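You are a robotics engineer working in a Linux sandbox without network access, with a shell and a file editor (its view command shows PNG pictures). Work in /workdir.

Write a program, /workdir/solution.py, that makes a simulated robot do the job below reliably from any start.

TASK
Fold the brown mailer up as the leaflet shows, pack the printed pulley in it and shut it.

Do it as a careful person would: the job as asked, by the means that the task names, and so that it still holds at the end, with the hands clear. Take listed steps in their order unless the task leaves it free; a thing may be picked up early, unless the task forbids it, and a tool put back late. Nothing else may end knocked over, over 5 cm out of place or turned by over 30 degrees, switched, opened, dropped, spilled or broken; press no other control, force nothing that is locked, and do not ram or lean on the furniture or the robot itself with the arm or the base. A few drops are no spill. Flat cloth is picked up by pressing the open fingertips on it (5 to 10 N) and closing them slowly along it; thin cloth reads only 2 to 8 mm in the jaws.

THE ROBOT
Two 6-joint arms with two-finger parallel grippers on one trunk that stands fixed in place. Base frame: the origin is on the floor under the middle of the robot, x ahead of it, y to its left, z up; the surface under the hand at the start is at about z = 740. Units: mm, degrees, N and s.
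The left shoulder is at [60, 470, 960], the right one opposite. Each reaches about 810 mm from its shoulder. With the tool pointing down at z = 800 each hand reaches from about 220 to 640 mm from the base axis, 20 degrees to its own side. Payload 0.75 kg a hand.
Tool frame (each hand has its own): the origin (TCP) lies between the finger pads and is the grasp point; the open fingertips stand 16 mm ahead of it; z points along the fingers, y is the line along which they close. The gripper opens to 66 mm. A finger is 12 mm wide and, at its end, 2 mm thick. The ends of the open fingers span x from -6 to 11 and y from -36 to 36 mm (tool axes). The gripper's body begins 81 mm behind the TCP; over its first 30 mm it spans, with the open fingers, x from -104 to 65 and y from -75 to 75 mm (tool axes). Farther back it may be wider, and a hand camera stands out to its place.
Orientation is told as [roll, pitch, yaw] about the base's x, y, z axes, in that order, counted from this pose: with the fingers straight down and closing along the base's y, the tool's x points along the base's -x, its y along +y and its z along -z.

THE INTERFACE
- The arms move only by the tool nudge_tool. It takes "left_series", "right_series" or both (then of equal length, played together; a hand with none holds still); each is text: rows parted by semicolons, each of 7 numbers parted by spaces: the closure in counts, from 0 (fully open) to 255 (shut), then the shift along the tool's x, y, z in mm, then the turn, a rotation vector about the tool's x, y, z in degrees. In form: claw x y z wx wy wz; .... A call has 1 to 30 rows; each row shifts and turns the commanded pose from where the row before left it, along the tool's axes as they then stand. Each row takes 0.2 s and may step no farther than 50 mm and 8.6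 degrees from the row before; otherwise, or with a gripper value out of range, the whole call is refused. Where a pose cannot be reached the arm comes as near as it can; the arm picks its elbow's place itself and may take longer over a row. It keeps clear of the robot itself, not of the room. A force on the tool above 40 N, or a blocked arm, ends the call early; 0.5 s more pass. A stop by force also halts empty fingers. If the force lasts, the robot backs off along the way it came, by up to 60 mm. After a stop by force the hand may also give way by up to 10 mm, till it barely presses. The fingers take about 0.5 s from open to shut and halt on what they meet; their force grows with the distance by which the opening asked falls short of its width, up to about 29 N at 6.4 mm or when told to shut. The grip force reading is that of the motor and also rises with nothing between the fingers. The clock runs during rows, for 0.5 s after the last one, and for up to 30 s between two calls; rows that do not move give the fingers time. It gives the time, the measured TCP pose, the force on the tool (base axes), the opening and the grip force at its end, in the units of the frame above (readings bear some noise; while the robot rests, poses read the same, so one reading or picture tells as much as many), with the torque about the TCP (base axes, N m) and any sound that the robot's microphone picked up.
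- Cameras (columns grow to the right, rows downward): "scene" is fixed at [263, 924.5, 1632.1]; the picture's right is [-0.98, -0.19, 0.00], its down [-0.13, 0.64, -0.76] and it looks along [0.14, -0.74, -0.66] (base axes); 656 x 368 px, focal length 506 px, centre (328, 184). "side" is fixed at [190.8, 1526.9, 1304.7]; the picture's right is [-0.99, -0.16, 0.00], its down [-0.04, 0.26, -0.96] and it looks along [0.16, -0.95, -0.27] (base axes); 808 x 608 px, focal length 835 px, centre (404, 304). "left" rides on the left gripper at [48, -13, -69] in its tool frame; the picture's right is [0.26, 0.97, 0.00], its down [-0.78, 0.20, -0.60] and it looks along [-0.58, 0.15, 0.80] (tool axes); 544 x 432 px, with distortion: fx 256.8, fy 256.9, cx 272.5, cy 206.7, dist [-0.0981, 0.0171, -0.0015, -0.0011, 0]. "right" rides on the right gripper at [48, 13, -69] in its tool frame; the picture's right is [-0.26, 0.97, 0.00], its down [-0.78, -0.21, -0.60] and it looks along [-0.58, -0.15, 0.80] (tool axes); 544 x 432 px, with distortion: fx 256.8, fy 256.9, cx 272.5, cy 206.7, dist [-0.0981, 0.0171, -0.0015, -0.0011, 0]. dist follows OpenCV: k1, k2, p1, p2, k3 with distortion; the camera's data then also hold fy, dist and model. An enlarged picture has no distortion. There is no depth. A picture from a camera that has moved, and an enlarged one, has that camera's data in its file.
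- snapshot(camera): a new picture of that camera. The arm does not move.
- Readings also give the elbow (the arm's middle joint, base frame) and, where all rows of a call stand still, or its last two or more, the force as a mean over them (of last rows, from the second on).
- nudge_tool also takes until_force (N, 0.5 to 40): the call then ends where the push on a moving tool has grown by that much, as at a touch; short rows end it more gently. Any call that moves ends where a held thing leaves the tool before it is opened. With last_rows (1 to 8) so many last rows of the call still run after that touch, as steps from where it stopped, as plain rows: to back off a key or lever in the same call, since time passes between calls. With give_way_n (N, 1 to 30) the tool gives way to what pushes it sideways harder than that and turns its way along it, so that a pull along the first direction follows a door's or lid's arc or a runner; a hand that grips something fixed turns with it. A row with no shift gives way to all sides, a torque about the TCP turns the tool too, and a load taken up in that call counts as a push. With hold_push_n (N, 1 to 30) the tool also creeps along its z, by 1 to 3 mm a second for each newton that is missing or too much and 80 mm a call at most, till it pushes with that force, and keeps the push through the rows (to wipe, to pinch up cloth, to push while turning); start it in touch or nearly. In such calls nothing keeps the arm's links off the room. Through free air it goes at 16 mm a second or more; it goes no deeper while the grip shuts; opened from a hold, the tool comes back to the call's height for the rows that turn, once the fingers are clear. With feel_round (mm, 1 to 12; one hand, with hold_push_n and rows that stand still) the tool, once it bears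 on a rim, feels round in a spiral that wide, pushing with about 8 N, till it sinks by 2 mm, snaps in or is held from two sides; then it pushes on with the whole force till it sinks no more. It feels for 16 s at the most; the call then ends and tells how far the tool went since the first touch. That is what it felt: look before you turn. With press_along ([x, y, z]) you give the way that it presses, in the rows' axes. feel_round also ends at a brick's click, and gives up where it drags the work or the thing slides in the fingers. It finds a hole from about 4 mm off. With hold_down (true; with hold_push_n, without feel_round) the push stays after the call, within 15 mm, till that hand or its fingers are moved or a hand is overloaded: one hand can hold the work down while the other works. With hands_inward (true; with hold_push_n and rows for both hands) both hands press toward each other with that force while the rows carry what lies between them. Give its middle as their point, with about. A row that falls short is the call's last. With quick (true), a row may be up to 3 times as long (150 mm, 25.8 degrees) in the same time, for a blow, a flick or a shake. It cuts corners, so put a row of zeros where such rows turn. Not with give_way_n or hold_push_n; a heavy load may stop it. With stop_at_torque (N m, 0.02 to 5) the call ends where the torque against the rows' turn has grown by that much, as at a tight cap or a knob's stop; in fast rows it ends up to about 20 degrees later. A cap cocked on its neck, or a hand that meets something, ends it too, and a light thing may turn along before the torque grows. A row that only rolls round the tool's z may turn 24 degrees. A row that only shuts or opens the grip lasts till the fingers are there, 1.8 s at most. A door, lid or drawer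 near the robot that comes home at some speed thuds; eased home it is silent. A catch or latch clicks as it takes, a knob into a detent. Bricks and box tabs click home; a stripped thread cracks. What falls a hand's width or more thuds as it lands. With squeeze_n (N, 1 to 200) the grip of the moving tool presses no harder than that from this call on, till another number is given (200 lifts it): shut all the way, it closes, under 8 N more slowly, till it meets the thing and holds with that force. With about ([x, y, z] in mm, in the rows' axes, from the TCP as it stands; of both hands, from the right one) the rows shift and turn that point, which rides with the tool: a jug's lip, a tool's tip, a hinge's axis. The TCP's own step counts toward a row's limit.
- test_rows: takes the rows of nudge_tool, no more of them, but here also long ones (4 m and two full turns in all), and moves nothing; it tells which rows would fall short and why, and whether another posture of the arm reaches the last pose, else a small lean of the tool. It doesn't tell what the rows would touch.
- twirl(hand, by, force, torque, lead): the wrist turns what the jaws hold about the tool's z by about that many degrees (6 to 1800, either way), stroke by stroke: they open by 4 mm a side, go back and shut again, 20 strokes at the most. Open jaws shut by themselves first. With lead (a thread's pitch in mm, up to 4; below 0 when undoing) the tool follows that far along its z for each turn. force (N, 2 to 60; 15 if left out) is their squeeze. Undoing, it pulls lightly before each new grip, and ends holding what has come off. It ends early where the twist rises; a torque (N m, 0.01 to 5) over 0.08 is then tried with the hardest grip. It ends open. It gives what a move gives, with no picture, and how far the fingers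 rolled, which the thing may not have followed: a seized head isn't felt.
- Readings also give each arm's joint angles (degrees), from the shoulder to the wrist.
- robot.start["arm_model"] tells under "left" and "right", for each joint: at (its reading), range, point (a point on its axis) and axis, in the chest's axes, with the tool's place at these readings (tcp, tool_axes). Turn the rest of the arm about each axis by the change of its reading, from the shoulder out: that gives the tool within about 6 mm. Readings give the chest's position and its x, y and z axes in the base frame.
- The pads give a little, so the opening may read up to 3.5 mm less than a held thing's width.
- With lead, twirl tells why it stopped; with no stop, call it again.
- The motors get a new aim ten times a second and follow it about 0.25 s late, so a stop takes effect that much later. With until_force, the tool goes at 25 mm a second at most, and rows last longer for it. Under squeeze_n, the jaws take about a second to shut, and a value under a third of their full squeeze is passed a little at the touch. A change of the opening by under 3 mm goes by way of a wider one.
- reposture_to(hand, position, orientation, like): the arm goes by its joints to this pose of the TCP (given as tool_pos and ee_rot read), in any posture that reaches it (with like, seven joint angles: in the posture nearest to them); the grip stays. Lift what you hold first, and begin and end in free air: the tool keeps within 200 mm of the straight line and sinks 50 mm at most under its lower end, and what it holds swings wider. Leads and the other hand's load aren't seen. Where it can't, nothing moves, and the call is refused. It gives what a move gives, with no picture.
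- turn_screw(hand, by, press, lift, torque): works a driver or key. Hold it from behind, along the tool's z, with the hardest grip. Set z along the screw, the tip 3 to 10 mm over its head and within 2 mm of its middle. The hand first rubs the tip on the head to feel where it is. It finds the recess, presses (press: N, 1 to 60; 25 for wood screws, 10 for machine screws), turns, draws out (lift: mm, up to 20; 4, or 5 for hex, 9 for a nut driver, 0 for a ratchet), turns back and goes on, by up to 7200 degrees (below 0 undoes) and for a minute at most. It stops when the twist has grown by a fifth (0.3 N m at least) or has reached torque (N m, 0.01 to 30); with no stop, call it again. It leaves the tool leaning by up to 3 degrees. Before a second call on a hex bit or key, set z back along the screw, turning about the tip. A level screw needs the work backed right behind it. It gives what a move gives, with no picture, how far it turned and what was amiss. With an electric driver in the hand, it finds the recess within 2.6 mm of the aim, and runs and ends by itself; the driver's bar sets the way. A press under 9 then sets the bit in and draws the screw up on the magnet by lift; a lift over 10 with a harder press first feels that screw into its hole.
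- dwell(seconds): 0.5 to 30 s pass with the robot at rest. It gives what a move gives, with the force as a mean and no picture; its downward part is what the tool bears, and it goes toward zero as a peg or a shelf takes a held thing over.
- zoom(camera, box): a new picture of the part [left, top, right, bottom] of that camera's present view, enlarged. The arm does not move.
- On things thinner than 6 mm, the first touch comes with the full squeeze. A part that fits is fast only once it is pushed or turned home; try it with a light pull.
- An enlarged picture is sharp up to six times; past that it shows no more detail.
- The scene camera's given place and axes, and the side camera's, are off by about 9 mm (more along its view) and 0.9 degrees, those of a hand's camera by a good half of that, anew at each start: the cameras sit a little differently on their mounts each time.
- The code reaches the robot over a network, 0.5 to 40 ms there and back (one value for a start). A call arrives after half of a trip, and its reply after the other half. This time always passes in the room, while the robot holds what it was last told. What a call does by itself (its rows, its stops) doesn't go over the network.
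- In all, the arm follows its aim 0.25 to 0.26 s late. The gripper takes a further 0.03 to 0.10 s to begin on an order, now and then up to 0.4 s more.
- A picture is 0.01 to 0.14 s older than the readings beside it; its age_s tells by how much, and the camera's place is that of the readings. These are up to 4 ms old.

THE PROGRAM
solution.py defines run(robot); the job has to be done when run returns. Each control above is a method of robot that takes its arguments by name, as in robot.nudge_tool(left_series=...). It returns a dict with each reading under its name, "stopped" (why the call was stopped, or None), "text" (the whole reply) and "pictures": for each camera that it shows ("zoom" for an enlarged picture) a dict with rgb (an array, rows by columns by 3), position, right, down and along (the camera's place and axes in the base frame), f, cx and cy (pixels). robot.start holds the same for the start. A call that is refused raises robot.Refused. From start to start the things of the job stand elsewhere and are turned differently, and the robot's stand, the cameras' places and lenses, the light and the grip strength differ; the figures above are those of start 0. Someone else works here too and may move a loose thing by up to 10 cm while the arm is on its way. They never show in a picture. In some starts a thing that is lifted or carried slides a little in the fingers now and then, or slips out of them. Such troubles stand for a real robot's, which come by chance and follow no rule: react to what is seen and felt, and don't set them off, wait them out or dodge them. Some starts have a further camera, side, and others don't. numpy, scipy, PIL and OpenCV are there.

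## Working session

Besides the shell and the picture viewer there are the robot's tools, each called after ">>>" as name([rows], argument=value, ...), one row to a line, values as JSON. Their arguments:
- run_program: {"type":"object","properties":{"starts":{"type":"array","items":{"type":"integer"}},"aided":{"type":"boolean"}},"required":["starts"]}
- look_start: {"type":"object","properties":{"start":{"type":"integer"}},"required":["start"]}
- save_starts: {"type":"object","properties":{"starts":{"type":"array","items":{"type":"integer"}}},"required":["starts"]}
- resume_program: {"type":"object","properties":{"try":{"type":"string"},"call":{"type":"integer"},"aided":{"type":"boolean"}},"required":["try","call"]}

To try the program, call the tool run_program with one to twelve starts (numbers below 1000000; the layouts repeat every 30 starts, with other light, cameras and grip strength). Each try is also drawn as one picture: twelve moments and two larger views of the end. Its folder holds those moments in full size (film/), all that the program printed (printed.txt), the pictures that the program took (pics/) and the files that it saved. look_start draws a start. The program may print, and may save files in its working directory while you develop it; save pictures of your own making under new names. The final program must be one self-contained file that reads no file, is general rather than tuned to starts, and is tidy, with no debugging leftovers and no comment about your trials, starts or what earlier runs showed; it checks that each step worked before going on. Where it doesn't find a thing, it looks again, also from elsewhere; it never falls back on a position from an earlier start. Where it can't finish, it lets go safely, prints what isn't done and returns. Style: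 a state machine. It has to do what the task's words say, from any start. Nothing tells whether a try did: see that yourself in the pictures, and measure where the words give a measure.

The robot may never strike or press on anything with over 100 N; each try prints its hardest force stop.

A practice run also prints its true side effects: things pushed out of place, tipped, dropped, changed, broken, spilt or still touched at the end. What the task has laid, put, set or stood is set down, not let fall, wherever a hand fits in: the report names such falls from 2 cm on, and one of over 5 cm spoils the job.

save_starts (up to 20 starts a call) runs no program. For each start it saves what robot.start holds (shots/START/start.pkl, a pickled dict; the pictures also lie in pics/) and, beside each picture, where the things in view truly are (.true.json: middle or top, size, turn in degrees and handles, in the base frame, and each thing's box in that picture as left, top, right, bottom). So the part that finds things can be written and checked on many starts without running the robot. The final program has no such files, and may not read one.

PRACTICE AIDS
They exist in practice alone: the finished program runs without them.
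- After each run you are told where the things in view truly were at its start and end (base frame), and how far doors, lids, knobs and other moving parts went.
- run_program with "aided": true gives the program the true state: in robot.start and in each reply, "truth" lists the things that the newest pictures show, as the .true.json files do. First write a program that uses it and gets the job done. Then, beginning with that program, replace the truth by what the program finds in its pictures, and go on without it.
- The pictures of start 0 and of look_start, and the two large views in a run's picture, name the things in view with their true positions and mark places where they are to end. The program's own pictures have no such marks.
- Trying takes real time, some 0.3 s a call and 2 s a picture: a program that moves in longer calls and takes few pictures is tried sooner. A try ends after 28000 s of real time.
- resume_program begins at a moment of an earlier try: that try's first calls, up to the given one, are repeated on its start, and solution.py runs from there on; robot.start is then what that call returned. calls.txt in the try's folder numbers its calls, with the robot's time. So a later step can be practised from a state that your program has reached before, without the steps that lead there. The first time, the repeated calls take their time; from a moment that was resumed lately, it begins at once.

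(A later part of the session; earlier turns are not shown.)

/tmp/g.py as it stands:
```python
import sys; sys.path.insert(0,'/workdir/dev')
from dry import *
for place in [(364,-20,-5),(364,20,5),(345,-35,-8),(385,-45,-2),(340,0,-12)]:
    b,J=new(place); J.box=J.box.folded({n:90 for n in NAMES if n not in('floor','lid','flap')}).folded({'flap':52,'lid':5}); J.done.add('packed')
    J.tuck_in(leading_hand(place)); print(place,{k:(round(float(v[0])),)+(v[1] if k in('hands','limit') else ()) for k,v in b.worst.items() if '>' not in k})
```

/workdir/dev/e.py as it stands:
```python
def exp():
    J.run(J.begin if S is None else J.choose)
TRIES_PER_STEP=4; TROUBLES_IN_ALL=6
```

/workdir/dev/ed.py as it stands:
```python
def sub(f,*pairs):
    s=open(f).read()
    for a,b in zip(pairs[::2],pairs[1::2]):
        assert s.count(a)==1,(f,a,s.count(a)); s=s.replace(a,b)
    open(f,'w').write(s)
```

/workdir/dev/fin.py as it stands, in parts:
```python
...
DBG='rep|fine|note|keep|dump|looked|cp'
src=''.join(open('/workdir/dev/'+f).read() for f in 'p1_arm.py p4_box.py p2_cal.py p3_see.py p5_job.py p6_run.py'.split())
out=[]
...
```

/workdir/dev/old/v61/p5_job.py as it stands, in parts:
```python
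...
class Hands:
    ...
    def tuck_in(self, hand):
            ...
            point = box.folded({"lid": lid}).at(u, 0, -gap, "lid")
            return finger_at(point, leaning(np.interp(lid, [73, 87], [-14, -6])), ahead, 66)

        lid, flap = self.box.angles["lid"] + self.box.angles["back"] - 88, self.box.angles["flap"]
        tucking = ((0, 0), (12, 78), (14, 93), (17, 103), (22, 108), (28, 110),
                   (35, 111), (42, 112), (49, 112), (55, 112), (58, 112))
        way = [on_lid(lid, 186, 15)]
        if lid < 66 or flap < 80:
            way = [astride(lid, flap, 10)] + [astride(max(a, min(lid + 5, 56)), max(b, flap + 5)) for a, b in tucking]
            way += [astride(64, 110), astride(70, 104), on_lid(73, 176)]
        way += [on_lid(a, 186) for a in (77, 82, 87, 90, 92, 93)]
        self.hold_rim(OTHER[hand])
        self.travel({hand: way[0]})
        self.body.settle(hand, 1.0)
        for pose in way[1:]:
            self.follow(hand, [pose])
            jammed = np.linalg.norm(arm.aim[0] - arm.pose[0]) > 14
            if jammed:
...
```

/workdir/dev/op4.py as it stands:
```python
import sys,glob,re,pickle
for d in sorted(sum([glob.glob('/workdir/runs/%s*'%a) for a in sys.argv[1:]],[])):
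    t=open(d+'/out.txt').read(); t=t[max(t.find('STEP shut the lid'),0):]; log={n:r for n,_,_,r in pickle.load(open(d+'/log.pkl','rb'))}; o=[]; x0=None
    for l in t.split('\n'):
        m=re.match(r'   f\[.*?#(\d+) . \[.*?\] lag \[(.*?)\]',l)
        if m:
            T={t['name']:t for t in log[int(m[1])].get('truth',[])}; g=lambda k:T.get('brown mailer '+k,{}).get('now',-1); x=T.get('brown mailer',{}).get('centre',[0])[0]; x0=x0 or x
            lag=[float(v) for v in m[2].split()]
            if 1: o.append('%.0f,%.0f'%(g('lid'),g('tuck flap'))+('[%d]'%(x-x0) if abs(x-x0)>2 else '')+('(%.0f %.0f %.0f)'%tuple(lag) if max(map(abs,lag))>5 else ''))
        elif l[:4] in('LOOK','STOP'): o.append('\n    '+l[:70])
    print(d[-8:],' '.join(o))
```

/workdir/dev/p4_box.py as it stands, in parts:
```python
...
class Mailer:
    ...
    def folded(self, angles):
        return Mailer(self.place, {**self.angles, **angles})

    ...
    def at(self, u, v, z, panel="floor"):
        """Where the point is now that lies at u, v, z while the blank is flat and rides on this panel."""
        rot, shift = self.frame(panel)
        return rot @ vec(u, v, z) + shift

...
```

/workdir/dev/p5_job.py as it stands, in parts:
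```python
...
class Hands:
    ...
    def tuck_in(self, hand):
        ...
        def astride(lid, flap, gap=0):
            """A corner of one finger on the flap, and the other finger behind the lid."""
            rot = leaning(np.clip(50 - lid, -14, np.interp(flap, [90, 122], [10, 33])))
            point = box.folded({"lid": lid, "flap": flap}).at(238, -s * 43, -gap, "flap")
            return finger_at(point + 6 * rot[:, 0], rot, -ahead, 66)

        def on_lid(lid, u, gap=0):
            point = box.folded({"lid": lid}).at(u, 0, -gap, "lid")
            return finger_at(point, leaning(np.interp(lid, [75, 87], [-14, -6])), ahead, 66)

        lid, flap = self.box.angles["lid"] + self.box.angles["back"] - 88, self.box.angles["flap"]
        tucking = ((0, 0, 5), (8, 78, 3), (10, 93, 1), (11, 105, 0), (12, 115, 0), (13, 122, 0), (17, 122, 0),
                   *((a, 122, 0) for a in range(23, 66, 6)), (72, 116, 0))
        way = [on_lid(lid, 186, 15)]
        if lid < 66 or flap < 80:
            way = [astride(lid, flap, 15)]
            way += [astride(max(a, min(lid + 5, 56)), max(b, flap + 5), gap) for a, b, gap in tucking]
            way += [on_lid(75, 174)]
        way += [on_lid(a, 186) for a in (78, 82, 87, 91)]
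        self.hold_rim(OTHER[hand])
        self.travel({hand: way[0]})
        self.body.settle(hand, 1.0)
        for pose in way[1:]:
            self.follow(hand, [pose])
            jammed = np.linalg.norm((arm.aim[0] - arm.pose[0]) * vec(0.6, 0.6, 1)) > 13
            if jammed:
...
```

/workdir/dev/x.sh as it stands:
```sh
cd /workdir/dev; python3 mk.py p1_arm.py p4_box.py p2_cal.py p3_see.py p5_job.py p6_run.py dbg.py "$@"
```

>>> resume_program(try="074_start127", call=515, aided=true)

```text
start 127: the program ran to its end; ended at 1083 s after 42 calls; force stops 0; side effects: none; picture: runs/079_start127/film.png
truly, at the start (base frame, mm): brown mailer middle [300.0, -136.0, 741.0], turned -117.0 degrees; printed pulley middle [533.0, 20.0, 756.0], turned 121.0 degrees; brown mailer inside top [304.0, -137.0, 743.0], turned -117.0 degrees; brown mailer right lid wing middle [400.0, -294.0, 741.0], turned to 0.0 degrees (shut 90.0, open 0.0); brown mailer right back ear middle [322.0, -268.0, 741.0], turned to 0.0 degrees (shut 90.0, open 0.0); mailer leaflet middle [561.0, -530.0, 873.0], turned -123.0 degrees; brown mailer lid middle [443.0, -207.0, 741.0], turned to -0.0 degrees (shut 90.0, open 0.0); brown mailer right wall top middle [235.0, -265.0, 741.0], turned to 0.0 degrees (shut 90.0, open 0.0); brown mailer right inner wall middle [222.0, -291.0, 741.0], turned to 0.0 degrees (shut 90.0, open 0.0); brown mailer right outer wall middle [249.0, -238.0, 741.0], turned to -0.0 degrees (shut 90.0, open 0.0); brown mailer tuck flap middle [510.0, -241.0, 741.0], turned to -0.0 degrees (shut 90.0, open 0.0); brown mailer back wall middle [372.0, -172.0, 741.0], turned to -0.0 degrees (shut 90.0, open 0.0); brown mailer right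 front ear middle [181.0, -197.0, 741.0], turned to -0.0 degrees (shut 90.0, open 0.0); brown mailer left lid wing middle [487.0, -122.0, 741.0], turned to 0.0 degrees (shut 90.0, open 0.0); brown mailer left back ear middle [420.0, -74.0, 741.0], turned to 0.0 degrees (shut 90.0, open 0.0); brown mailer front wall middle [229.0, -100.0, 741.0], turned to 0.0 degrees (shut 90.0, open 0.0)
truly, at the end (base frame, mm): brown mailer middle [367.0, -23.0, 741.0], turned -94.0 degrees; printed pulley middle [377.0, -25.0, 755.0], turned -165.0 degrees; brown mailer left wall top middle [373.0, 62.0, 795.0], turned to 84.7 degrees (shut 90.0, open 0.0); brown mailer right wall top middle [362.0, -108.0, 795.0], turned to 86.7 degrees (shut 90.0, open 0.0); brown mailer right front ear middle [331.0, -106.0, 767.0], turned to 89.4 degrees (shut 90.0, open 0.0); brown mailer left outer wall middle [373.0, 65.0, 768.0], turned to 89.5 degrees (shut 90.0, open 0.0); brown mailer left lid wing middle [372.0, 53.0, 773.0], turned to 93.5 degrees (shut 90.0, open 0.0); brown mailer left inner wall middle [372.0, 58.0, 769.0], turned to 94.5 degrees (shut 90.0, open 0.0); brown mailer right lid wing middle [362.0, -99.0, 773.0], turned to 91.5 degrees (shut 90.0, open 0.0); brown mailer right outer wall middle [362.0, -111.0, 768.0], turned to 89.5 degrees (shut 90.0, open 0.0); brown mailer right inner wall middle [362.0, -104.0, 769.0], turned to 92.6 degrees (shut 90.0, open 0.0); brown mailer left back ear middle [402.0, 60.0, 766.0], turned to 89.5 degrees (shut 90.0, open 0.0); brown mailer lid middle [368.0, -23.0, 792.0], turned to 91.0 degrees (shut 90.0, open 0.0); brown mailer front wall middle [313.0, -20.0, 768.0], turned to 88.9 degrees (shut 90.0, open 0.0); brown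 mailer tuck flap middle [316.0, -20.0, 767.0], turned to 88.5 degrees (shut 90.0, open 0.0); brown mailer back wall middle [421.0, -26.0, 768.0], turned to 91.4 degrees (shut 90.0, open 0.0)
truly, parts that move: brown mailer right lid wing turns from 90 (shut) to 0 (open) degrees: 0 at the start, 0 to 91.5 on the way, 91.5 at the end; brown mailer right back ear turns from 90 (shut) to 0 (open) degrees: 0 at the start, 0 to 91.1 on the way, 89.5 at the end; brown mailer lid turns from 90 (shut) to 0 (open) degrees: -0 at the start, -0 to 91.1 on the way, 91 at the end; brown mailer right wall top turns from 90 (shut) to 0 (open) degrees: 0 at the start, 0 to 86.7 on the way, 86.7 at the end; brown mailer right inner wall turns from 90 (shut) to 0 (open) degrees: 0 at the start, 0 to 92.7 on the way, 92.6 at the end; brown mailer right outer wall turns from 90 (shut) to 0 (open) degrees: -0 at the start, -0 to 90.6 on the way, 89.5 at the end; brown mailer tuck flap turns from 90 (shut) to 0 (open) degrees: -0 at the start, -0 to 125.7 on the way, 88.5 at the end; brown mailer back wall turns from 90 (shut) to 0 (open) degrees: -0 at the start, -0 to 91.5 on the way, 91.4 at the end
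```

```bash
cd /workdir/dev; cp ../runs/074_start135/cp_441.pkl ../runs/078_start135/; python3 op5.py 17 078; python3 op4.py 079; grep -hE "shut|drag" ../runs/07[89]*/out.txt | cut -c1-150
```

```text
078_start135 [357 -35 -5] {'back': 86, 'lid': 4, 'flap': 51}
  #454 L B86 8,55 F[248 -34 0] L[218 6 -22] f[-0.0 -0.4 -2.6] lag[-1.1 -1.3 -4] Fr[2 0 2]
  #455 L B86 10,74 F[246 -33 1] L[206 7 -16] f[0.3 -1.2 -4] lag[-1.5 -1.6 -3.0] Fr[-1 2 2]
  #456 L B86 12,90 F[246 -34 1] L[193 5 -13] f[0.3 -1.4 -5] lag[-1.2 -0.4 -2.1] Fr[7 -7 3]
  #457 L B86 13,96 F[246 -35 1] L[181 3 -11] f[0.4 -1.6 -6] lag[-0.7 0.5 -4] Fr[-4 6 3]
  #458 L B86 14,104 F[238 -44 1] L[170 1 -8] f[0.5 -1.5 -7] lag[0.3 1.2 -2.6] Fr[-6 8 5]
  #459 L B86 11,110 F[247 -45 1] L[164 -1 -1] f[0.5 -1.2 -8] lag[1.2 2.1 -2.3] Fr[-3 2 4]
  #460 L B86 14,110 F[245 -44 1] L[162 -1 -1] f[0.1 -0.6 -9] lag[-1.4 1.8 -4] Fr[-4 6 5]
  #461 L B90 15,117 F[247 -44 1] L[158 1 0] f[0.1 -0.2 -9] lag[1.4 1.6 0.1] Fr[7 -8 4]
  #462 L B92 19,119 F[246 -44 1] L[158 1 0] f[-0.2 0.3 -9] lag[0.4 1.6 -0.5] Fr[6 -9 4]
  #463 L B92 26,120 F[246 -45 0] L[159 2 0] f[-0.3 0.9 -10] lag[0.5 2.0 -1.2] Fr[7 -12 2]
  #464 L B92 33,120 F[246 -44 1] L[158 3 1] f[-0.4 1.4 -9] lag[1.5 1.4 1.1] Fr[4 -9 1]
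  #465 L B92 41,120 F[243 -43 -1] L[160 5 1] f[0.2 1.1 -9] lag[4 0.5 1.3] Fr[5 -10 2]
  #466 L B92 48,120 F[244 -42 -0] L[160 6 2] f[0.9 0.7 -8] lag[4 -0.5 3] Fr[4 -10 2]
  #467 L B92 53,121 F[244 -42 0] L[161 7 1] f[1.6 -0.0 -7] lag[2.9 -1.5 2.7] Fr[-2 -1 5]
  #468 L B91 60,123 F[244 -42 -0] L[159 7 1] f[1.8 -0.1 -5] lag[1.7 -1.4 4] Fr[1 -6 2]
  #469 L B91 62,126 F[245 -41 -0] L[156 7 2] f[1.7 -0.9 -7] lag[-4 -2.1 -3] Fr[-1 -1 6]
  #470 L B92 68,114 F[238 -39 -0] L[163 10 1] f[-0.0 -0.8 -7] lag[-11 -5 -1.2] Fr[5 -9 2]
start127 12,59 13,77 14,86 15,98 16,106 12,117 14,115 16,117 17,119 23,120 30,121 38,122 45,122 52,122 58,122 61,126 69,113(-10 -4 0) 80,98(2 -5 8) 82,97(8 3 1) 84,95 85,94 
    LOOK #555 0.98 (368 -24 -3) F=88 B=91 lid=98 flap=90 lfe=90 rfe=90 lbe
   drag #475 L [-55 -19 52] lag [5 -1.0 2.8] R [7 -83 56] lag [-1.9 -1.7 -0.4] lid=91 flap=88
   dragged #476 L [-55 -19 52] lag [5 -1.0 2.8] R [7 -83 56] lag [-1.9 -1.7 -0.4] 
   shut #477 L [-56 -20 174] lag [1.3 1.2 -2.0] R [8 -83 56] lag [-2.5 -1.6 -0.3] 
   drag #549 L [-53 -19 50] lag [4 -0.7 5] R [7 -82 57] lag [-2.0 -2.1 -1.5] lid=91 flap=88
   dragged #550 L [-53 -19 50] lag [4 -0.7 5] R [7 -82 57] lag [-2.0 -2.1 -1.5] 
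   shut #551 L [-55 -21 168] lag [1.3 1.7 2.3] R [8 -83 57] lag [-2.7 -1.6 -1.5] 
```

```bash
cd /workdir/dev; python3 - <<'EOF'
from ed import sub
sub('p5_job.py',
'''        tucking = ((0, 0, 5), (8, 78, 3), (10, 93, 1), (11, 105, 0), (12, 115, 0), (13, 122, 0), (17, 122, 0),
                   *((a, 122, 0) for a in range(23, 66, 6)), (72, 116, 0))''',
'''        tucking = ((0, 0), (8, 78), (10, 93), (11, 105), (12, 115), (13, 122), (17, 122), (23, 122),
                   (29, 122), (35, 122), (41, 122), (47, 122), (53, 121), (59, 119), (65, 116), (71, 111))''',
'''            way = [astride(lid, flap, 15)]
            way += [astride(max(a, min(lid + 5, 56)), max(b, flap + 5), gap) for a, b, gap in tucking]
''','''            way = [astride(lid, flap, 10)] + [astride(max(a, min(lid + 5, 56)), max(b, flap + 5)) for a, b in tucking]
''',
'''            point = box.folded({"lid": lid, "flap": flap}).at(238, -s * 43, -gap, "flap")
''','''            gap += np.interp(flap, [55, 105], [5, 0])
            point = box.folded({"lid": lid, "flap": flap}).at(238, -s * 43, -gap, "flap")
''')
EOF
python3 /tmp/g.py | cut -c1-250; python3 fin.py; sh x.sh e.py
```

```text
(364, -20, -5) {'leanr': (0,), 'speed': (-11,), 'miss': (0,), 'q5': (35,), 'limit': (16, 'l', 2, 'tuck_in:542'), 'hands': (27, np.str_('mount'), np.str_('rail'), 'tuck_in:542'), 'table': (65,), 'stand': (56,), 'leaflet': (197,), 'leanl': (-5,)}
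(364, 20, 5) {'leanl': (0,), 'speed': (-11,), 'miss': (0,), 'q5': (35,), 'limit': (16, 'r', 2, 'tuck_in:542'), 'hands': (27, np.str_('rail'), np.str_('mount'), 'tuck_in:542'), 'table': (65,), 'stand': (56,), 'leaflet': (197,), 'leanr': (-5,)}
(345, -35, -8) {'leanr': (0,), 'speed': (-11,), 'miss': (0,), 'q5': (33,), 'limit': (16, 'l', 2, 'tuck_in:542'), 'hands': (27, np.str_('mount'), np.str_('rail'), 'tuck_in:542'), 'table': (65,), 'stand': (37,), 'leaflet': (214,), 'leanl': (-6,)}
(385, -45, -2) {'leanl': (0,), 'speed': (-10,), 'miss': (0,), 'q5': (36,), 'limit': (23, 'r', 2, 'tuck_in:542'), 'hands': (27, np.str_('rail'), np.str_('mount'), 'tuck_in:542'), 'table': (65,), 'stand': (76,), 'leaflet': (158,), 'leanr': (0,)}
(340, 0, -12) {'leanr': (0,), 'speed': (-13,), 'miss': (0,), 'q5': (27,), 'limit': (16, 'l', 2, 'tuck_in:542'), 'hands': (27, np.str_('mount'), np.str_('rail'), 'tuck_in:542'), 'table': (65,), 'stand': (33,), 'leaflet': (213,), 'leanl': (0,)}
unused top set()
unused attrs set()
unused methods set()
1667 lines
```

>>> run_program(starts=[150,151,152,153,156,159,160,161,162,163], aided=true)

```text
start 150: the program ran to its end; ended at 972 s after 488 calls; force stops 0; side effects: none; picture: runs/080_start150/film.png
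truly, at the start (base frame, mm): brown mailer middle [392.0, -29.0, 741.0], turned -110.0 degrees; printed pulley middle [548.0, 286.0, 756.0], turned 83.0 degrees; brown mailer inside top [396.0, -30.0, 743.0], turned -110.0 degrees; brown mailer right outer wall middle [352.0, -137.0, 741.0], turned to -0.0 degrees (shut 90.0, open 0.0); brown mailer right front ear middle [280.0, -103.0, 741.0], turned to -0.0 degrees (shut 90.0, open 0.0); brown mailer right wall top middle [342.0, -165.0, 741.0], turned to 0.0 degrees (shut 90.0, open 0.0); brown mailer right inner wall middle [331.0, -192.0, 741.0], turned to 0.0 degrees (shut 90.0, open 0.0); brown mailer front wall middle [317.0, -1.0, 741.0], turned to 0.0 degrees (shut 90.0, open 0.0); brown mailer right back ear middle [428.0, -158.0, 741.0], turned to 0.0 degrees (shut 90.0, open 0.0); brown mailer back wall middle [468.0, -57.0, 741.0], turned to -0.0 degrees (shut 90.0, open 0.0); brown mailer right lid wing middle [509.0, -175.0, 741.0], turned to 0.0 degrees (shut 90.0, open 0.0); order tray middle [548.0, 286.0, 745.0], turned 83.0 degrees; brown mailer left inner wall middle [452.0, 134.0, 741.0], turned to 0.0 degrees (shut 90.0, open 0.0); brown mailer left front ear middle [355.0, 100.0, 741.0], turned to -0.0 degrees (shut 90.0, open 0.0); brown mailer left outer wall middle [432.0, 79.0, 741.0], turned to -0.0 degrees (shut 90.0, open 0.0); brown mailer lid middle [541.0, -84.0, 741.0], turned to -0.0 degrees (shut 90.0, open 0.0)
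truly, at the end (base frame, mm): brown mailer middle [368.0, -27.0, 742.0], turned -95.0 degrees; printed pulley middle [378.0, -25.0, 755.0], turned 9.0 degrees; brown mailer inside top [372.0, -27.0, 743.0], turned -95.0 degrees; brown mailer left wall top middle [376.0, 58.0, 795.0], turned to 88.0 degrees (shut 90.0, open 0.0); brown mailer right wall top middle [360.0, -111.0, 794.0], turned to 95.0 degrees (shut 90.0, open 0.0); brown mailer left front ear middle [345.0, 61.0, 767.0], turned to 89.5 degrees (shut 90.0, open 0.0); brown mailer right front ear middle [330.0, -109.0, 767.0], turned to 89.5 degrees (shut 90.0, open 0.0); brown mailer left lid wing middle [375.0, 49.0, 773.0], turned to 92.3 degrees (shut 90.0, open 0.0); brown mailer left outer wall middle [376.0, 62.0, 768.0], turned to 89.5 degrees (shut 90.0, open 0.0); brown mailer left inner wall middle [375.0, 55.0, 769.0], turned to 91.2 degrees (shut 90.0, open 0.0); brown mailer right lid wing middle [361.0, -103.0, 773.0], turned to 92.1 degrees (shut 90.0, open 0.0); brown mailer right outer wall middle [360.0, -115.0, 768.0], turned to 89.5 degrees (shut 90.0, open 0.0); brown mailer right inner wall middle [361.0, -108.0, 768.0], turned to 85.3 degrees (shut 90.0, open 0.0); brown mailer left back ear middle [405.0, 56.0, 766.0], turned to 89.5 degrees (shut 90.0, open 0.0); brown mailer right back ear middle [390.0, -114.0, 766.0], turned to 89.5 degrees (shut 90.0, open 0.0); brown mailer lid middle [368.0, -27.0, 792.0], turned to 91.0 degrees (shut 90.0, open 0.0)
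truly, parts that move: brown mailer right outer wall turns from 90 (shut) to 0 (open) degrees: -0 at the start, -0.1 to 90.5 on the way, 89.5 at the end; brown mailer right front ear turns from 90 (shut) to 0 (open) degrees: -0 at the start, -8.4 to 149.6 on the way, 89.5 at the end; brown mailer right wall top turns from 90 (shut) to 0 (open) degrees: 0 at the start, -1.1 to 97.7 on the way, 95 at the end; brown mailer right inner wall turns from 90 (shut) to 0 (open) degrees: 0 at the start, 0 to 111.5 on the way, 85.3 at the end; brown mailer front wall turns from 90 (shut) to 0 (open) degrees: 0 at the start, 0 to 138.7 on the way, 89 at the end; brown mailer right back ear turns from 90 (shut) to 0 (open) degrees: 0 at the start, -27.8 to 141.6 on the way, 89.5 at the end; brown mailer back wall turns from 90 (shut) to 0 (open) degrees: -0 at the start, -0 to 91.5 on the way, 91.4 at the end; brown mailer right lid wing turns from 90 (shut) to 0 (open) degrees: 0 at the start, -9.9 to 154.6 on the way, 92.1 at the end

start 151: the program ran to its end; ended at 907 s after 445 calls; force stops 0; side effects: none; picture: runs/080_start151/film.png
truly, at the start (base frame, mm): brown mailer middle [393.0, 18.0, 741.0], turned -96.0 degrees; printed pulley middle [562.0, 301.0, 756.0], turned 72.0 degrees; brown mailer inside top [397.0, 17.0, 743.0], turned -96.0 degrees; brown mailer right front ear middle [304.0, -83.0, 741.0], turned to -0.0 degrees (shut 90.0, open 0.0); brown mailer right outer wall middle [382.0, -97.0, 741.0], turned to -0.0 degrees (shut 90.0, open 0.0); brown mailer right wall top middle [379.0, -127.0, 741.0], turned to 0.0 degrees (shut 90.0, open 0.0); brown mailer right inner wall middle [376.0, -156.0, 741.0], turned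 to 0.0 degrees (shut 90.0, open 0.0); brown mailer left inner wall middle [410.0, 191.0, 741.0], turned to 0.0 degrees (shut 90.0, open 0.0); brown mailer left wall top middle [407.0, 162.0, 741.0], turned to 0.0 degrees (shut 90.0, open 0.0); brown mailer front wall middle [313.0, 25.0, 741.0], turned to 0.0 degrees (shut 90.0, open 0.0); brown mailer right back ear middle [461.0, -98.0, 741.0], turned to 0.0 degrees (shut 90.0, open 0.0); brown mailer left front ear middle [325.0, 133.0, 741.0], turned to -0.0 degrees (shut 90.0, open 0.0); brown mailer left outer wall middle [404.0, 132.0, 741.0], turned to -0.0 degrees (shut 90.0, open 0.0); brown mailer back wall middle [473.0, 10.0, 741.0], turned to -0.0 degrees (shut 90.0, open 0.0); brown mailer left back ear middle [482.0, 118.0, 741.0], turned to 0.0 degrees (shut 90.0, open 0.0); brown mailer right lid wing middle [543.0, -94.0, 741.0], turned to 0.0 degrees (shut 90.0, open 0.0)
truly, at the end (base frame, mm): brown mailer middle [382.0, -13.0, 741.0], turned -96.0 degrees; printed pulley middle [391.0, -15.0, 755.0], turned -2.0 degrees; brown mailer inside top [386.0, -14.0, 743.0], turned -96.0 degrees; brown mailer left wall top middle [392.0, 71.0, 795.0], turned to 86.9 degrees (shut 90.0, open 0.0); brown mailer right wall top middle [373.0, -98.0, 794.0], turned to 92.9 degrees (shut 90.0, open 0.0); brown mailer left front ear middle [361.0, 75.0, 767.0], turned to 89.5 degrees (shut 90.0, open 0.0); brown mailer left lid wing middle [391.0, 62.0, 773.0], turned to 93.3 degrees (shut 90.0, open 0.0); brown mailer left outer wall middle [392.0, 75.0, 768.0], turned to 89.5 degrees (shut 90.0, open 0.0); brown mailer left inner wall middle [392.0, 68.0, 769.0], turned to 92.3 degrees (shut 90.0,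 open 0.0); brown mailer right front ear middle [342.0, -94.0, 767.0], turned to 89.5 degrees (shut 90.0, open 0.0); brown mailer right outer wall middle [373.0, -101.0, 768.0], turned to 89.5 degrees (shut 90.0, open 0.0); brown mailer right lid wing middle [374.0, -89.0, 773.0], turned to 92.6 degrees (shut 90.0, open 0.0); brown mailer right inner wall middle [373.0, -94.0, 768.0], turned to 86.4 degrees (shut 90.0, open 0.0); brown mailer left back ear middle [422.0, 68.0, 766.0], turned to 89.5 degrees (shut 90.0, open 0.0); brown mailer lid middle [383.0, -13.0, 792.0], turned to 91.0 degrees (shut 90.0, open 0.0); brown mailer right back ear middle [403.0, -101.0, 766.0], turned to 89.5 degrees (shut 90.0, open 0.0)
truly, parts that move: brown mailer right front ear turns from 90 (shut) to 0 (open) degrees: -0 at the start, -23.6 to 147.3 on the way, 89.5 at the end; brown mailer right outer wall turns from 90 (shut) to 0 (open) degrees: -0 at the start, -0.1 to 90.5 on the way, 89.5 at the end; brown mailer right wall top turns from 90 (shut) to 0 (open) degrees: 0 at the start, -1.1 to 98 on the way, 92.9 at the end; brown mailer right inner wall turns from 90 (shut) to 0 (open) degrees: 0 at the start, 0 to 110.6 on the way, 86.4 at the end; brown mailer left inner wall turns from 90 (shut) to 0 (open) degrees: 0 at the start, 0 to 110.9 on the way, 92.3 at the end; brown mailer left wall top turns from 90 (shut) to 0 (open) degrees: 0 at the start, -1 to 98.1 on the way, 86.9 at the end; brown mailer front wall turns from 90 (shut) to 0 (open) degrees: 0 at the start, 0 to 144.7 on the way, 88.9 at the end; brown mailer right back ear turns from 90 (shut) to 0 (open) degrees: 0 at the start, -24.1 to 143.8 on the way, 89.5 at the end

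start 152: the program ran to its end; ended at 919 s after 439 calls; force stops 0; side effects: none; picture: runs/080_start152/film.png
truly, at the start (base frame, mm): brown mailer middle [368.0, 38.0, 741.0], turned -101.0 degrees; printed pulley middle [513.0, 294.0, 756.0], turned -5.0 degrees; brown mailer inside top [371.0, 37.0, 743.0], turned -101.0 degrees; brown mailer right outer wall middle [346.0, -75.0, 741.0], turned to -0.0 degrees (shut 90.0, open 0.0); brown mailer right wall top middle [340.0, -104.0, 741.0], turned to 0.0 degrees (shut 90.0, open 0.0); brown mailer right front ear middle [269.0, -53.0, 741.0], turned to -0.0 degrees (shut 90.0, open 0.0); brown mailer right back ear middle [425.0, -83.0, 741.0], turned to 0.0 degrees (shut 90.0, open 0.0); brown mailer right inner wall middle [335.0, -133.0, 741.0], turned to 0.0 degrees (shut 90.0, open 0.0); brown mailer front wall middle [289.0, 53.0, 741.0], turned to 0.0 degrees (shut 90.0, open 0.0); brown mailer back wall middle [447.0, 23.0, 741.0], turned to -0.0 degrees (shut 90.0, open 0.0); brown mailer right lid wing middle [507.0, -87.0, 741.0], turned to 0.0 degrees (shut 90.0, open 0.0); brown mailer lid middle [524.0, 8.0, 741.0], turned to -0.0 degrees (shut 90.0, open 0.0); brown mailer left outer wall middle [389.0, 151.0, 741.0], turned to -0.0 degrees (shut 90.0, open 0.0); brown mailer left front ear middle [310.0, 160.0, 741.0], turned to -0.0 degrees (shut 90.0, open 0.0); order tray middle [513.0, 294.0, 745.0], turned -5.0 degrees; brown mailer left back ear middle [466.0, 130.0, 741.0], turned to 0.0 degrees (shut 90.0, open 0.0)
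truly, at the end (base frame, mm): brown mailer middle [367.0, -13.0, 741.0], turned -93.0 degrees; printed pulley middle [372.0, -16.0, 755.0], turned -93.0 degrees; brown mailer inside top [371.0, -14.0, 743.0], turned -93.0 degrees; brown mailer left wall top middle [371.0, 72.0, 795.0], turned to 86.3 degrees (shut 90.0, open 0.0); brown mailer right wall top middle [363.0, -98.0, 794.0], turned to 92.7 degrees (shut 90.0, open 0.0); brown mailer left front ear middle [340.0, 73.0, 767.0], turned to 89.5 degrees (shut 90.0, open 0.0); brown mailer left lid wing middle [371.0, 62.0, 773.0], turned to 93.7 degrees (shut 90.0, open 0.0); brown mailer left outer wall middle [371.0, 75.0, 768.0], turned to 89.5 degrees (shut 90.0, open 0.0); brown mailer right front ear middle [332.0, -97.0, 767.0], turned to 89.5 degrees (shut 90.0, open 0.0); brown mailer left inner wall middle [371.0, 68.0, 769.0], turned to 92.9 degrees (shut 90.0, open 0.0); brown mailer right lid wing middle [363.0, -90.0, 773.0], turned to 90.8 degrees (shut 90.0, open 0.0); brown mailer right outer wall middle [363.0, -102.0, 768.0], turned to 89.5 degrees (shut 90.0, open 0.0); brown mailer right inner wall middle [363.0, -95.0, 768.0], turned to 86.5 degrees (shut 90.0, open 0.0); brown mailer left back ear middle [401.0, 70.0, 766.0], turned to 89.5 degrees (shut 90.0, open 0.0); brown mailer right back ear middle [393.0, -100.0, 766.0], turned to 89.5 degrees (shut 90.0, open 0.0); brown mailer lid middle [367.0, -13.0, 792.0], turned to 91.0 degrees (shut 90.0, open 0.0)
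truly, parts that move: brown mailer right outer wall turns from 90 (shut) to 0 (open) degrees: -0 at the start, -0.1 to 90.5 on the way, 89.5 at the end; brown mailer right wall top turns from 90 (shut) to 0 (open) degrees: 0 at the start, -1.1 to 98.6 on the way, 92.7 at the end; brown mailer right front ear turns from 90 (shut) to 0 (open) degrees: -0 at the start, -19.7 to 146.1 on the way, 89.5 at the end; brown mailer right back ear turns from 90 (shut) to 0 (open) degrees: 0 at the start, -26.3 to 141.7 on the way, 89.5 at the end; brown mailer right inner wall turns from 90 (shut) to 0 (open) degrees: 0 at the start, 0 to 111.1 on the way, 86.5 at the end; brown mailer front wall turns from 90 (shut) to 0 (open) degrees: 0 at the start, 0 to 143.3 on the way, 88.9 at the end; brown mailer back wall turns from 90 (shut) to 0 (open) degrees: -0 at the start, -0 to 91.5 on the way, 91.4 at the end; brown mailer right lid wing turns from 90 (shut) to 0 (open) degrees: 0 at the start, -8.5 to 152.5 on the way, 90.8 at the end

start 153: the program ran to its end; ended at 956 s after 467 calls; force stops 0; side effects: none; picture: runs/080_start153/film.png
truly, at the start (base frame, mm): brown mailer middle [394.0, -90.0, 741.0], turned -95.0 degrees; printed pulley middle [688.0, 227.0, 756.0], turned 58.0 degrees; brown mailer inside top [398.0, -91.0, 743.0], turned -95.0 degrees; brown mailer front wall middle [314.0, -84.0, 741.0], turned to 0.0 degrees (shut 90.0, open 0.0); brown mailer right front ear middle [306.0, -192.0, 741.0], turned to -0.0 degrees (shut 90.0, open 0.0); brown mailer right outer wall middle [384.0, -205.0, 741.0], turned to -0.0 degrees (shut 90.0, open 0.0); brown mailer right wall top middle [382.0, -235.0, 741.0], turned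 to 0.0 degrees (shut 90.0, open 0.0); brown mailer right inner wall middle [379.0, -264.0, 741.0], turned to 0.0 degrees (shut 90.0, open 0.0); brown mailer back wall middle [475.0, -97.0, 741.0], turned to -0.0 degrees (shut 90.0, open 0.0); brown mailer right back ear middle [464.0, -205.0, 741.0], turned to 0.0 degrees (shut 90.0, open 0.0); brown mailer left front ear middle [325.0, 24.0, 741.0], turned to -0.0 degrees (shut 90.0, open 0.0); brown mailer left outer wall middle [404.0, 24.0, 741.0], turned to -0.0 degrees (shut 90.0, open 0.0); brown mailer left wall top middle [407.0, 54.0, 741.0], turned to 0.0 degrees (shut 90.0, open 0.0); brown mailer left back ear middle [482.0, 11.0, 741.0], turned to 0.0 degrees (shut 90.0, open 0.0); brown mailer lid middle [553.0, -104.0, 741.0], turned to -0.0 degrees (shut 90.0, open 0.0); brown mailer right lid wing middle [546.0, -200.0, 741.0], turned to 0.0 degrees (shut 90.0, open 0.0)
truly, at the end (base frame, mm): brown mailer middle [392.0, -27.0, 742.0], turned -93.0 degrees; printed pulley middle [400.0, -29.0, 755.0], turned 73.0 degrees; brown mailer inside top [396.0, -28.0, 743.0], turned -93.0 degrees; brown mailer left wall top middle [396.0, 58.0, 795.0], turned to 85.2 degrees (shut 90.0, open 0.0); brown mailer right wall top middle [388.0, -113.0, 794.0], turned to 95.0 degrees (shut 90.0, open 0.0); brown mailer right front ear middle [357.0, -111.0, 767.0], turned to 89.5 degrees (shut 90.0, open 0.0); brown mailer left front ear middle [365.0, 59.0, 767.0], turned to 89.5 degrees (shut 90.0, open 0.0); brown mailer left outer wall middle [396.0, 61.0, 768.0], turned to 89.5 degrees (shut 90.0, open 0.0); brown mailer left lid wing middle [395.0, 48.0, 773.0], turned to 93.1 degrees (shut 90.0,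 open 0.0); brown mailer right lid wing middle [388.0, -104.0, 773.0], turned to 91.4 degrees (shut 90.0, open 0.0); brown mailer left inner wall middle [396.0, 54.0, 769.0], turned to 94.0 degrees (shut 90.0, open 0.0); brown mailer right outer wall middle [387.0, -116.0, 768.0], turned to 89.5 degrees (shut 90.0, open 0.0); brown mailer right inner wall middle [388.0, -109.0, 768.0], turned to 85.4 degrees (shut 90.0, open 0.0); brown mailer left back ear middle [426.0, 56.0, 766.0], turned to 89.5 degrees (shut 90.0, open 0.0); brown mailer right back ear middle [417.0, -114.0, 766.0], turned to 89.5 degrees (shut 90.0, open 0.0); brown mailer lid middle [392.0, -27.0, 792.0], turned to 91.0 degrees (shut 90.0, open 0.0)
truly, parts that move: brown mailer front wall turns from 90 (shut) to 0 (open) degrees: 0 at the start, 0 to 139.7 on the way, 88.9 at the end; brown mailer right front ear turns from 90 (shut) to 0 (open) degrees: -0 at the start, -10.3 to 146.9 on the way, 89.5 at the end; brown mailer right outer wall turns from 90 (shut) to 0 (open) degrees: -0 at the start, -0.1 to 90.5 on the way, 89.5 at the end; brown mailer right wall top turns from 90 (shut) to 0 (open) degrees: 0 at the start, -1 to 96 on the way, 95 at the end; brown mailer right inner wall turns from 90 (shut) to 0 (open) degrees: 0 at the start, 0 to 111.2 on the way, 85.4 at the end; brown mailer back wall turns from 90 (shut) to 0 (open) degrees: -0 at the start, -0 to 91.5 on the way, 91.4 at the end; brown mailer right back ear turns from 90 (shut) to 0 (open) degrees: 0 at the start, -16 to 142.6 on the way, 89.5 at the end; brown mailer left front ear turns from 90 (shut) to 0 (open) degrees: -0 at the start, -12.7 to 145.1 on the way, 89.5 at the end

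start 156: the program ran to its end; ended at 967 s after 468 calls; force stops 0; side effects: none; picture: runs/080_start156/film.png
truly, at the start (base frame, mm): brown mailer middle [353.0, 70.0, 741.0], turned -122.0 degrees; printed pulley middle [520.0, 292.0, 756.0], turned -10.0 degrees; brown mailer inside top [356.0, 68.0, 743.0], turned -122.0 degrees; brown mailer right back ear middle [363.0, -64.0, 741.0], turned to 0.0 degrees (shut 90.0, open 0.0); brown mailer right outer wall middle [292.0, -28.0, 741.0], turned to -0.0 degrees (shut 90.0, open 0.0); brown mailer right wall top middle [276.0, -53.0, 741.0], turned to 0.0 degrees (shut 90.0, open 0.0); brown mailer right inner wall middle [261.0, -78.0, 741.0], turned to 0.0 degrees (shut 90.0, open 0.0); brown mailer right lid wing middle [438.0, -97.0, 741.0], turned to 0.0 degrees (shut 90.0, open 0.0); brown mailer back wall middle [422.0, 27.0, 741.0], turned to -0.0 degrees (shut 90.0, open 0.0); brown mailer right front ear middle [229.0, 20.0, 741.0], turned to -0.0 degrees (shut 90.0, open 0.0); brown mailer lid middle [488.0, -15.0, 741.0], turned to -0.0 degrees (shut 90.0, open 0.0); brown mailer front wall middle [285.0, 112.0, 741.0], turned to 0.0 degrees (shut 90.0, open 0.0); brown mailer tuck flap middle [552.0, -54.0, 741.0], turned to -0.0 degrees (shut 90.0, open 0.0); brown mailer left back ear middle [478.0, 120.0, 741.0], turned to 0.0 degrees (shut 90.0, open 0.0); brown mailer left lid wing middle [540.0, 66.0, 741.0], turned to 0.0 degrees (shut 90.0, open 0.0); brown mailer left outer wall middle [414.0, 167.0, 741.0], turned to -0.0 degrees (shut 90.0, open 0.0)
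truly, at the end (base frame, mm): brown mailer middle [371.0, -6.0, 741.0], turned -97.0 degrees; printed pulley middle [377.0, -11.0, 755.0], turned -99.0 degrees; brown mailer inside top [375.0, -7.0, 743.0], turned -97.0 degrees; brown mailer left wall top middle [381.0, 78.0, 795.0], turned to 87.5 degrees (shut 90.0, open 0.0); brown mailer right wall top middle [360.0, -91.0, 795.0], turned to 89.6 degrees (shut 90.0, open 0.0); brown mailer left front ear middle [351.0, 82.0, 767.0], turned to 89.5 degrees (shut 90.0, open 0.0); brown mailer left lid wing middle [380.0, 69.0, 773.0], turned to 91.9 degrees (shut 90.0, open 0.0); brown mailer left outer wall middle [382.0, 82.0, 768.0], turned to 89.5 degrees (shut 90.0, open 0.0); brown mailer left inner wall middle [381.0, 74.0, 769.0], turned to 91.7 degrees (shut 90.0, open 0.0); brown mailer right front ear middle [329.0, -87.0, 767.0], turned to 89.5 degrees (shut 90.0, open 0.0); brown mailer right outer wall middle [360.0, -94.0, 768.0], turned to 89.5 degrees (shut 90.0, open 0.0); brown mailer right lid wing middle [361.0, -82.0, 773.0], turned to 91.9 degrees (shut 90.0, open 0.0); brown mailer right inner wall middle [360.0, -87.0, 769.0], turned to 89.6 degrees (shut 90.0, open 0.0); brown mailer left back ear middle [411.0, 74.0, 766.0], turned to 89.5 degrees (shut 90.0, open 0.0); brown mailer lid middle [371.0, -6.0, 792.0], turned to 91.0 degrees (shut 90.0, open 0.0); brown mailer right back ear middle [390.0, -95.0, 766.0], turned to 89.5 degrees (shut 90.0, open 0.0)
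truly, parts that move: brown mailer right back ear turns from 90 (shut) to 0 (open) degrees: 0 at the start, -29.3 to 143 on the way, 89.5 at the end; brown mailer right outer wall turns from 90 (shut) to 0 (open) degrees: -0 at the start, -0.1 to 90.5 on the way, 89.5 at the end; brown mailer right wall top turns from 90 (shut) to 0 (open) degrees: 0 at the start, -1 to 98.3 on the way, 89.6 at the end; brown mailer right inner wall turns from 90 (shut) to 0 (open) degrees: 0 at the start, 0 to 109.8 on the way, 89.6 at the end; brown mailer right lid wing turns from 90 (shut) to 0 (open) degrees: 0 at the start, -10 to 154.4 on the way, 91.9 at the end; brown mailer back wall turns from 90 (shut) to 0 (open) degrees: -0 at the start, -0 to 91.5 on the way, 91.4 at the end; brown mailer right front ear turns from 90 (shut) to 0 (open) degrees: -0 at the start, -13.5 to 144.3 on the way, 89.5 at the end; brown mailer lid turns from 90 (shut) to 0 (open) degrees: -0 at the start, -0.3 to 91.1 on the way, 91 at the end

start 159: the program ran to its end; ended at 929 s after 457 calls; force stops 0; side effects: none; picture: runs/080_start159/film.png
truly, at the start (base frame, mm): brown mailer middle [330.0, -1.0, 741.0], turned -90.0 degrees; printed pulley middle [509.0, 341.0, 756.0], turned -36.0 degrees; brown mailer inside top [334.0, -1.0, 743.0], turned -90.0 degrees; order tray middle [509.0, 341.0, 745.0], turned -36.0 degrees; brown mailer left inner wall middle [331.0, 173.0, 741.0], turned to 0.0 degrees (shut 90.0, open 0.0); brown mailer left wall top middle [331.0, 144.0, 741.0], turned to 0.0 degrees (shut 90.0, open 0.0); brown mailer right outer wall middle [330.0, -116.0, 741.0], turned to -0.0 degrees (shut 90.0, open 0.0); brown mailer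 left back ear middle [410.0, 107.0, 741.0], turned to 0.0 degrees (shut 90.0, open 0.0); brown mailer right wall top middle [330.0, -146.0, 741.0], turned to 0.0 degrees (shut 90.0, open 0.0); brown mailer right back ear middle [409.0, -110.0, 741.0], turned to 0.0 degrees (shut 90.0, open 0.0); brown mailer right front ear middle [251.0, -109.0, 741.0], turned to -0.0 degrees (shut 90.0, open 0.0); brown mailer right inner wall middle [329.0, -175.0, 741.0], turned to 0.0 degrees (shut 90.0, open 0.0); brown mailer left outer wall middle [331.0, 114.0, 741.0], turned to -0.0 degrees (shut 90.0, open 0.0); brown mailer back wall middle [411.0, -1.0, 741.0], turned to -0.0 degrees (shut 90.0, open 0.0); brown mailer left lid wing middle [491.0, 95.0, 741.0], turned to 0.0 degrees (shut 90.0, open 0.0); brown mailer front wall middle [250.0, 0.0, 741.0], turned to 0.0 degrees (shut 90.0, open 0.0)
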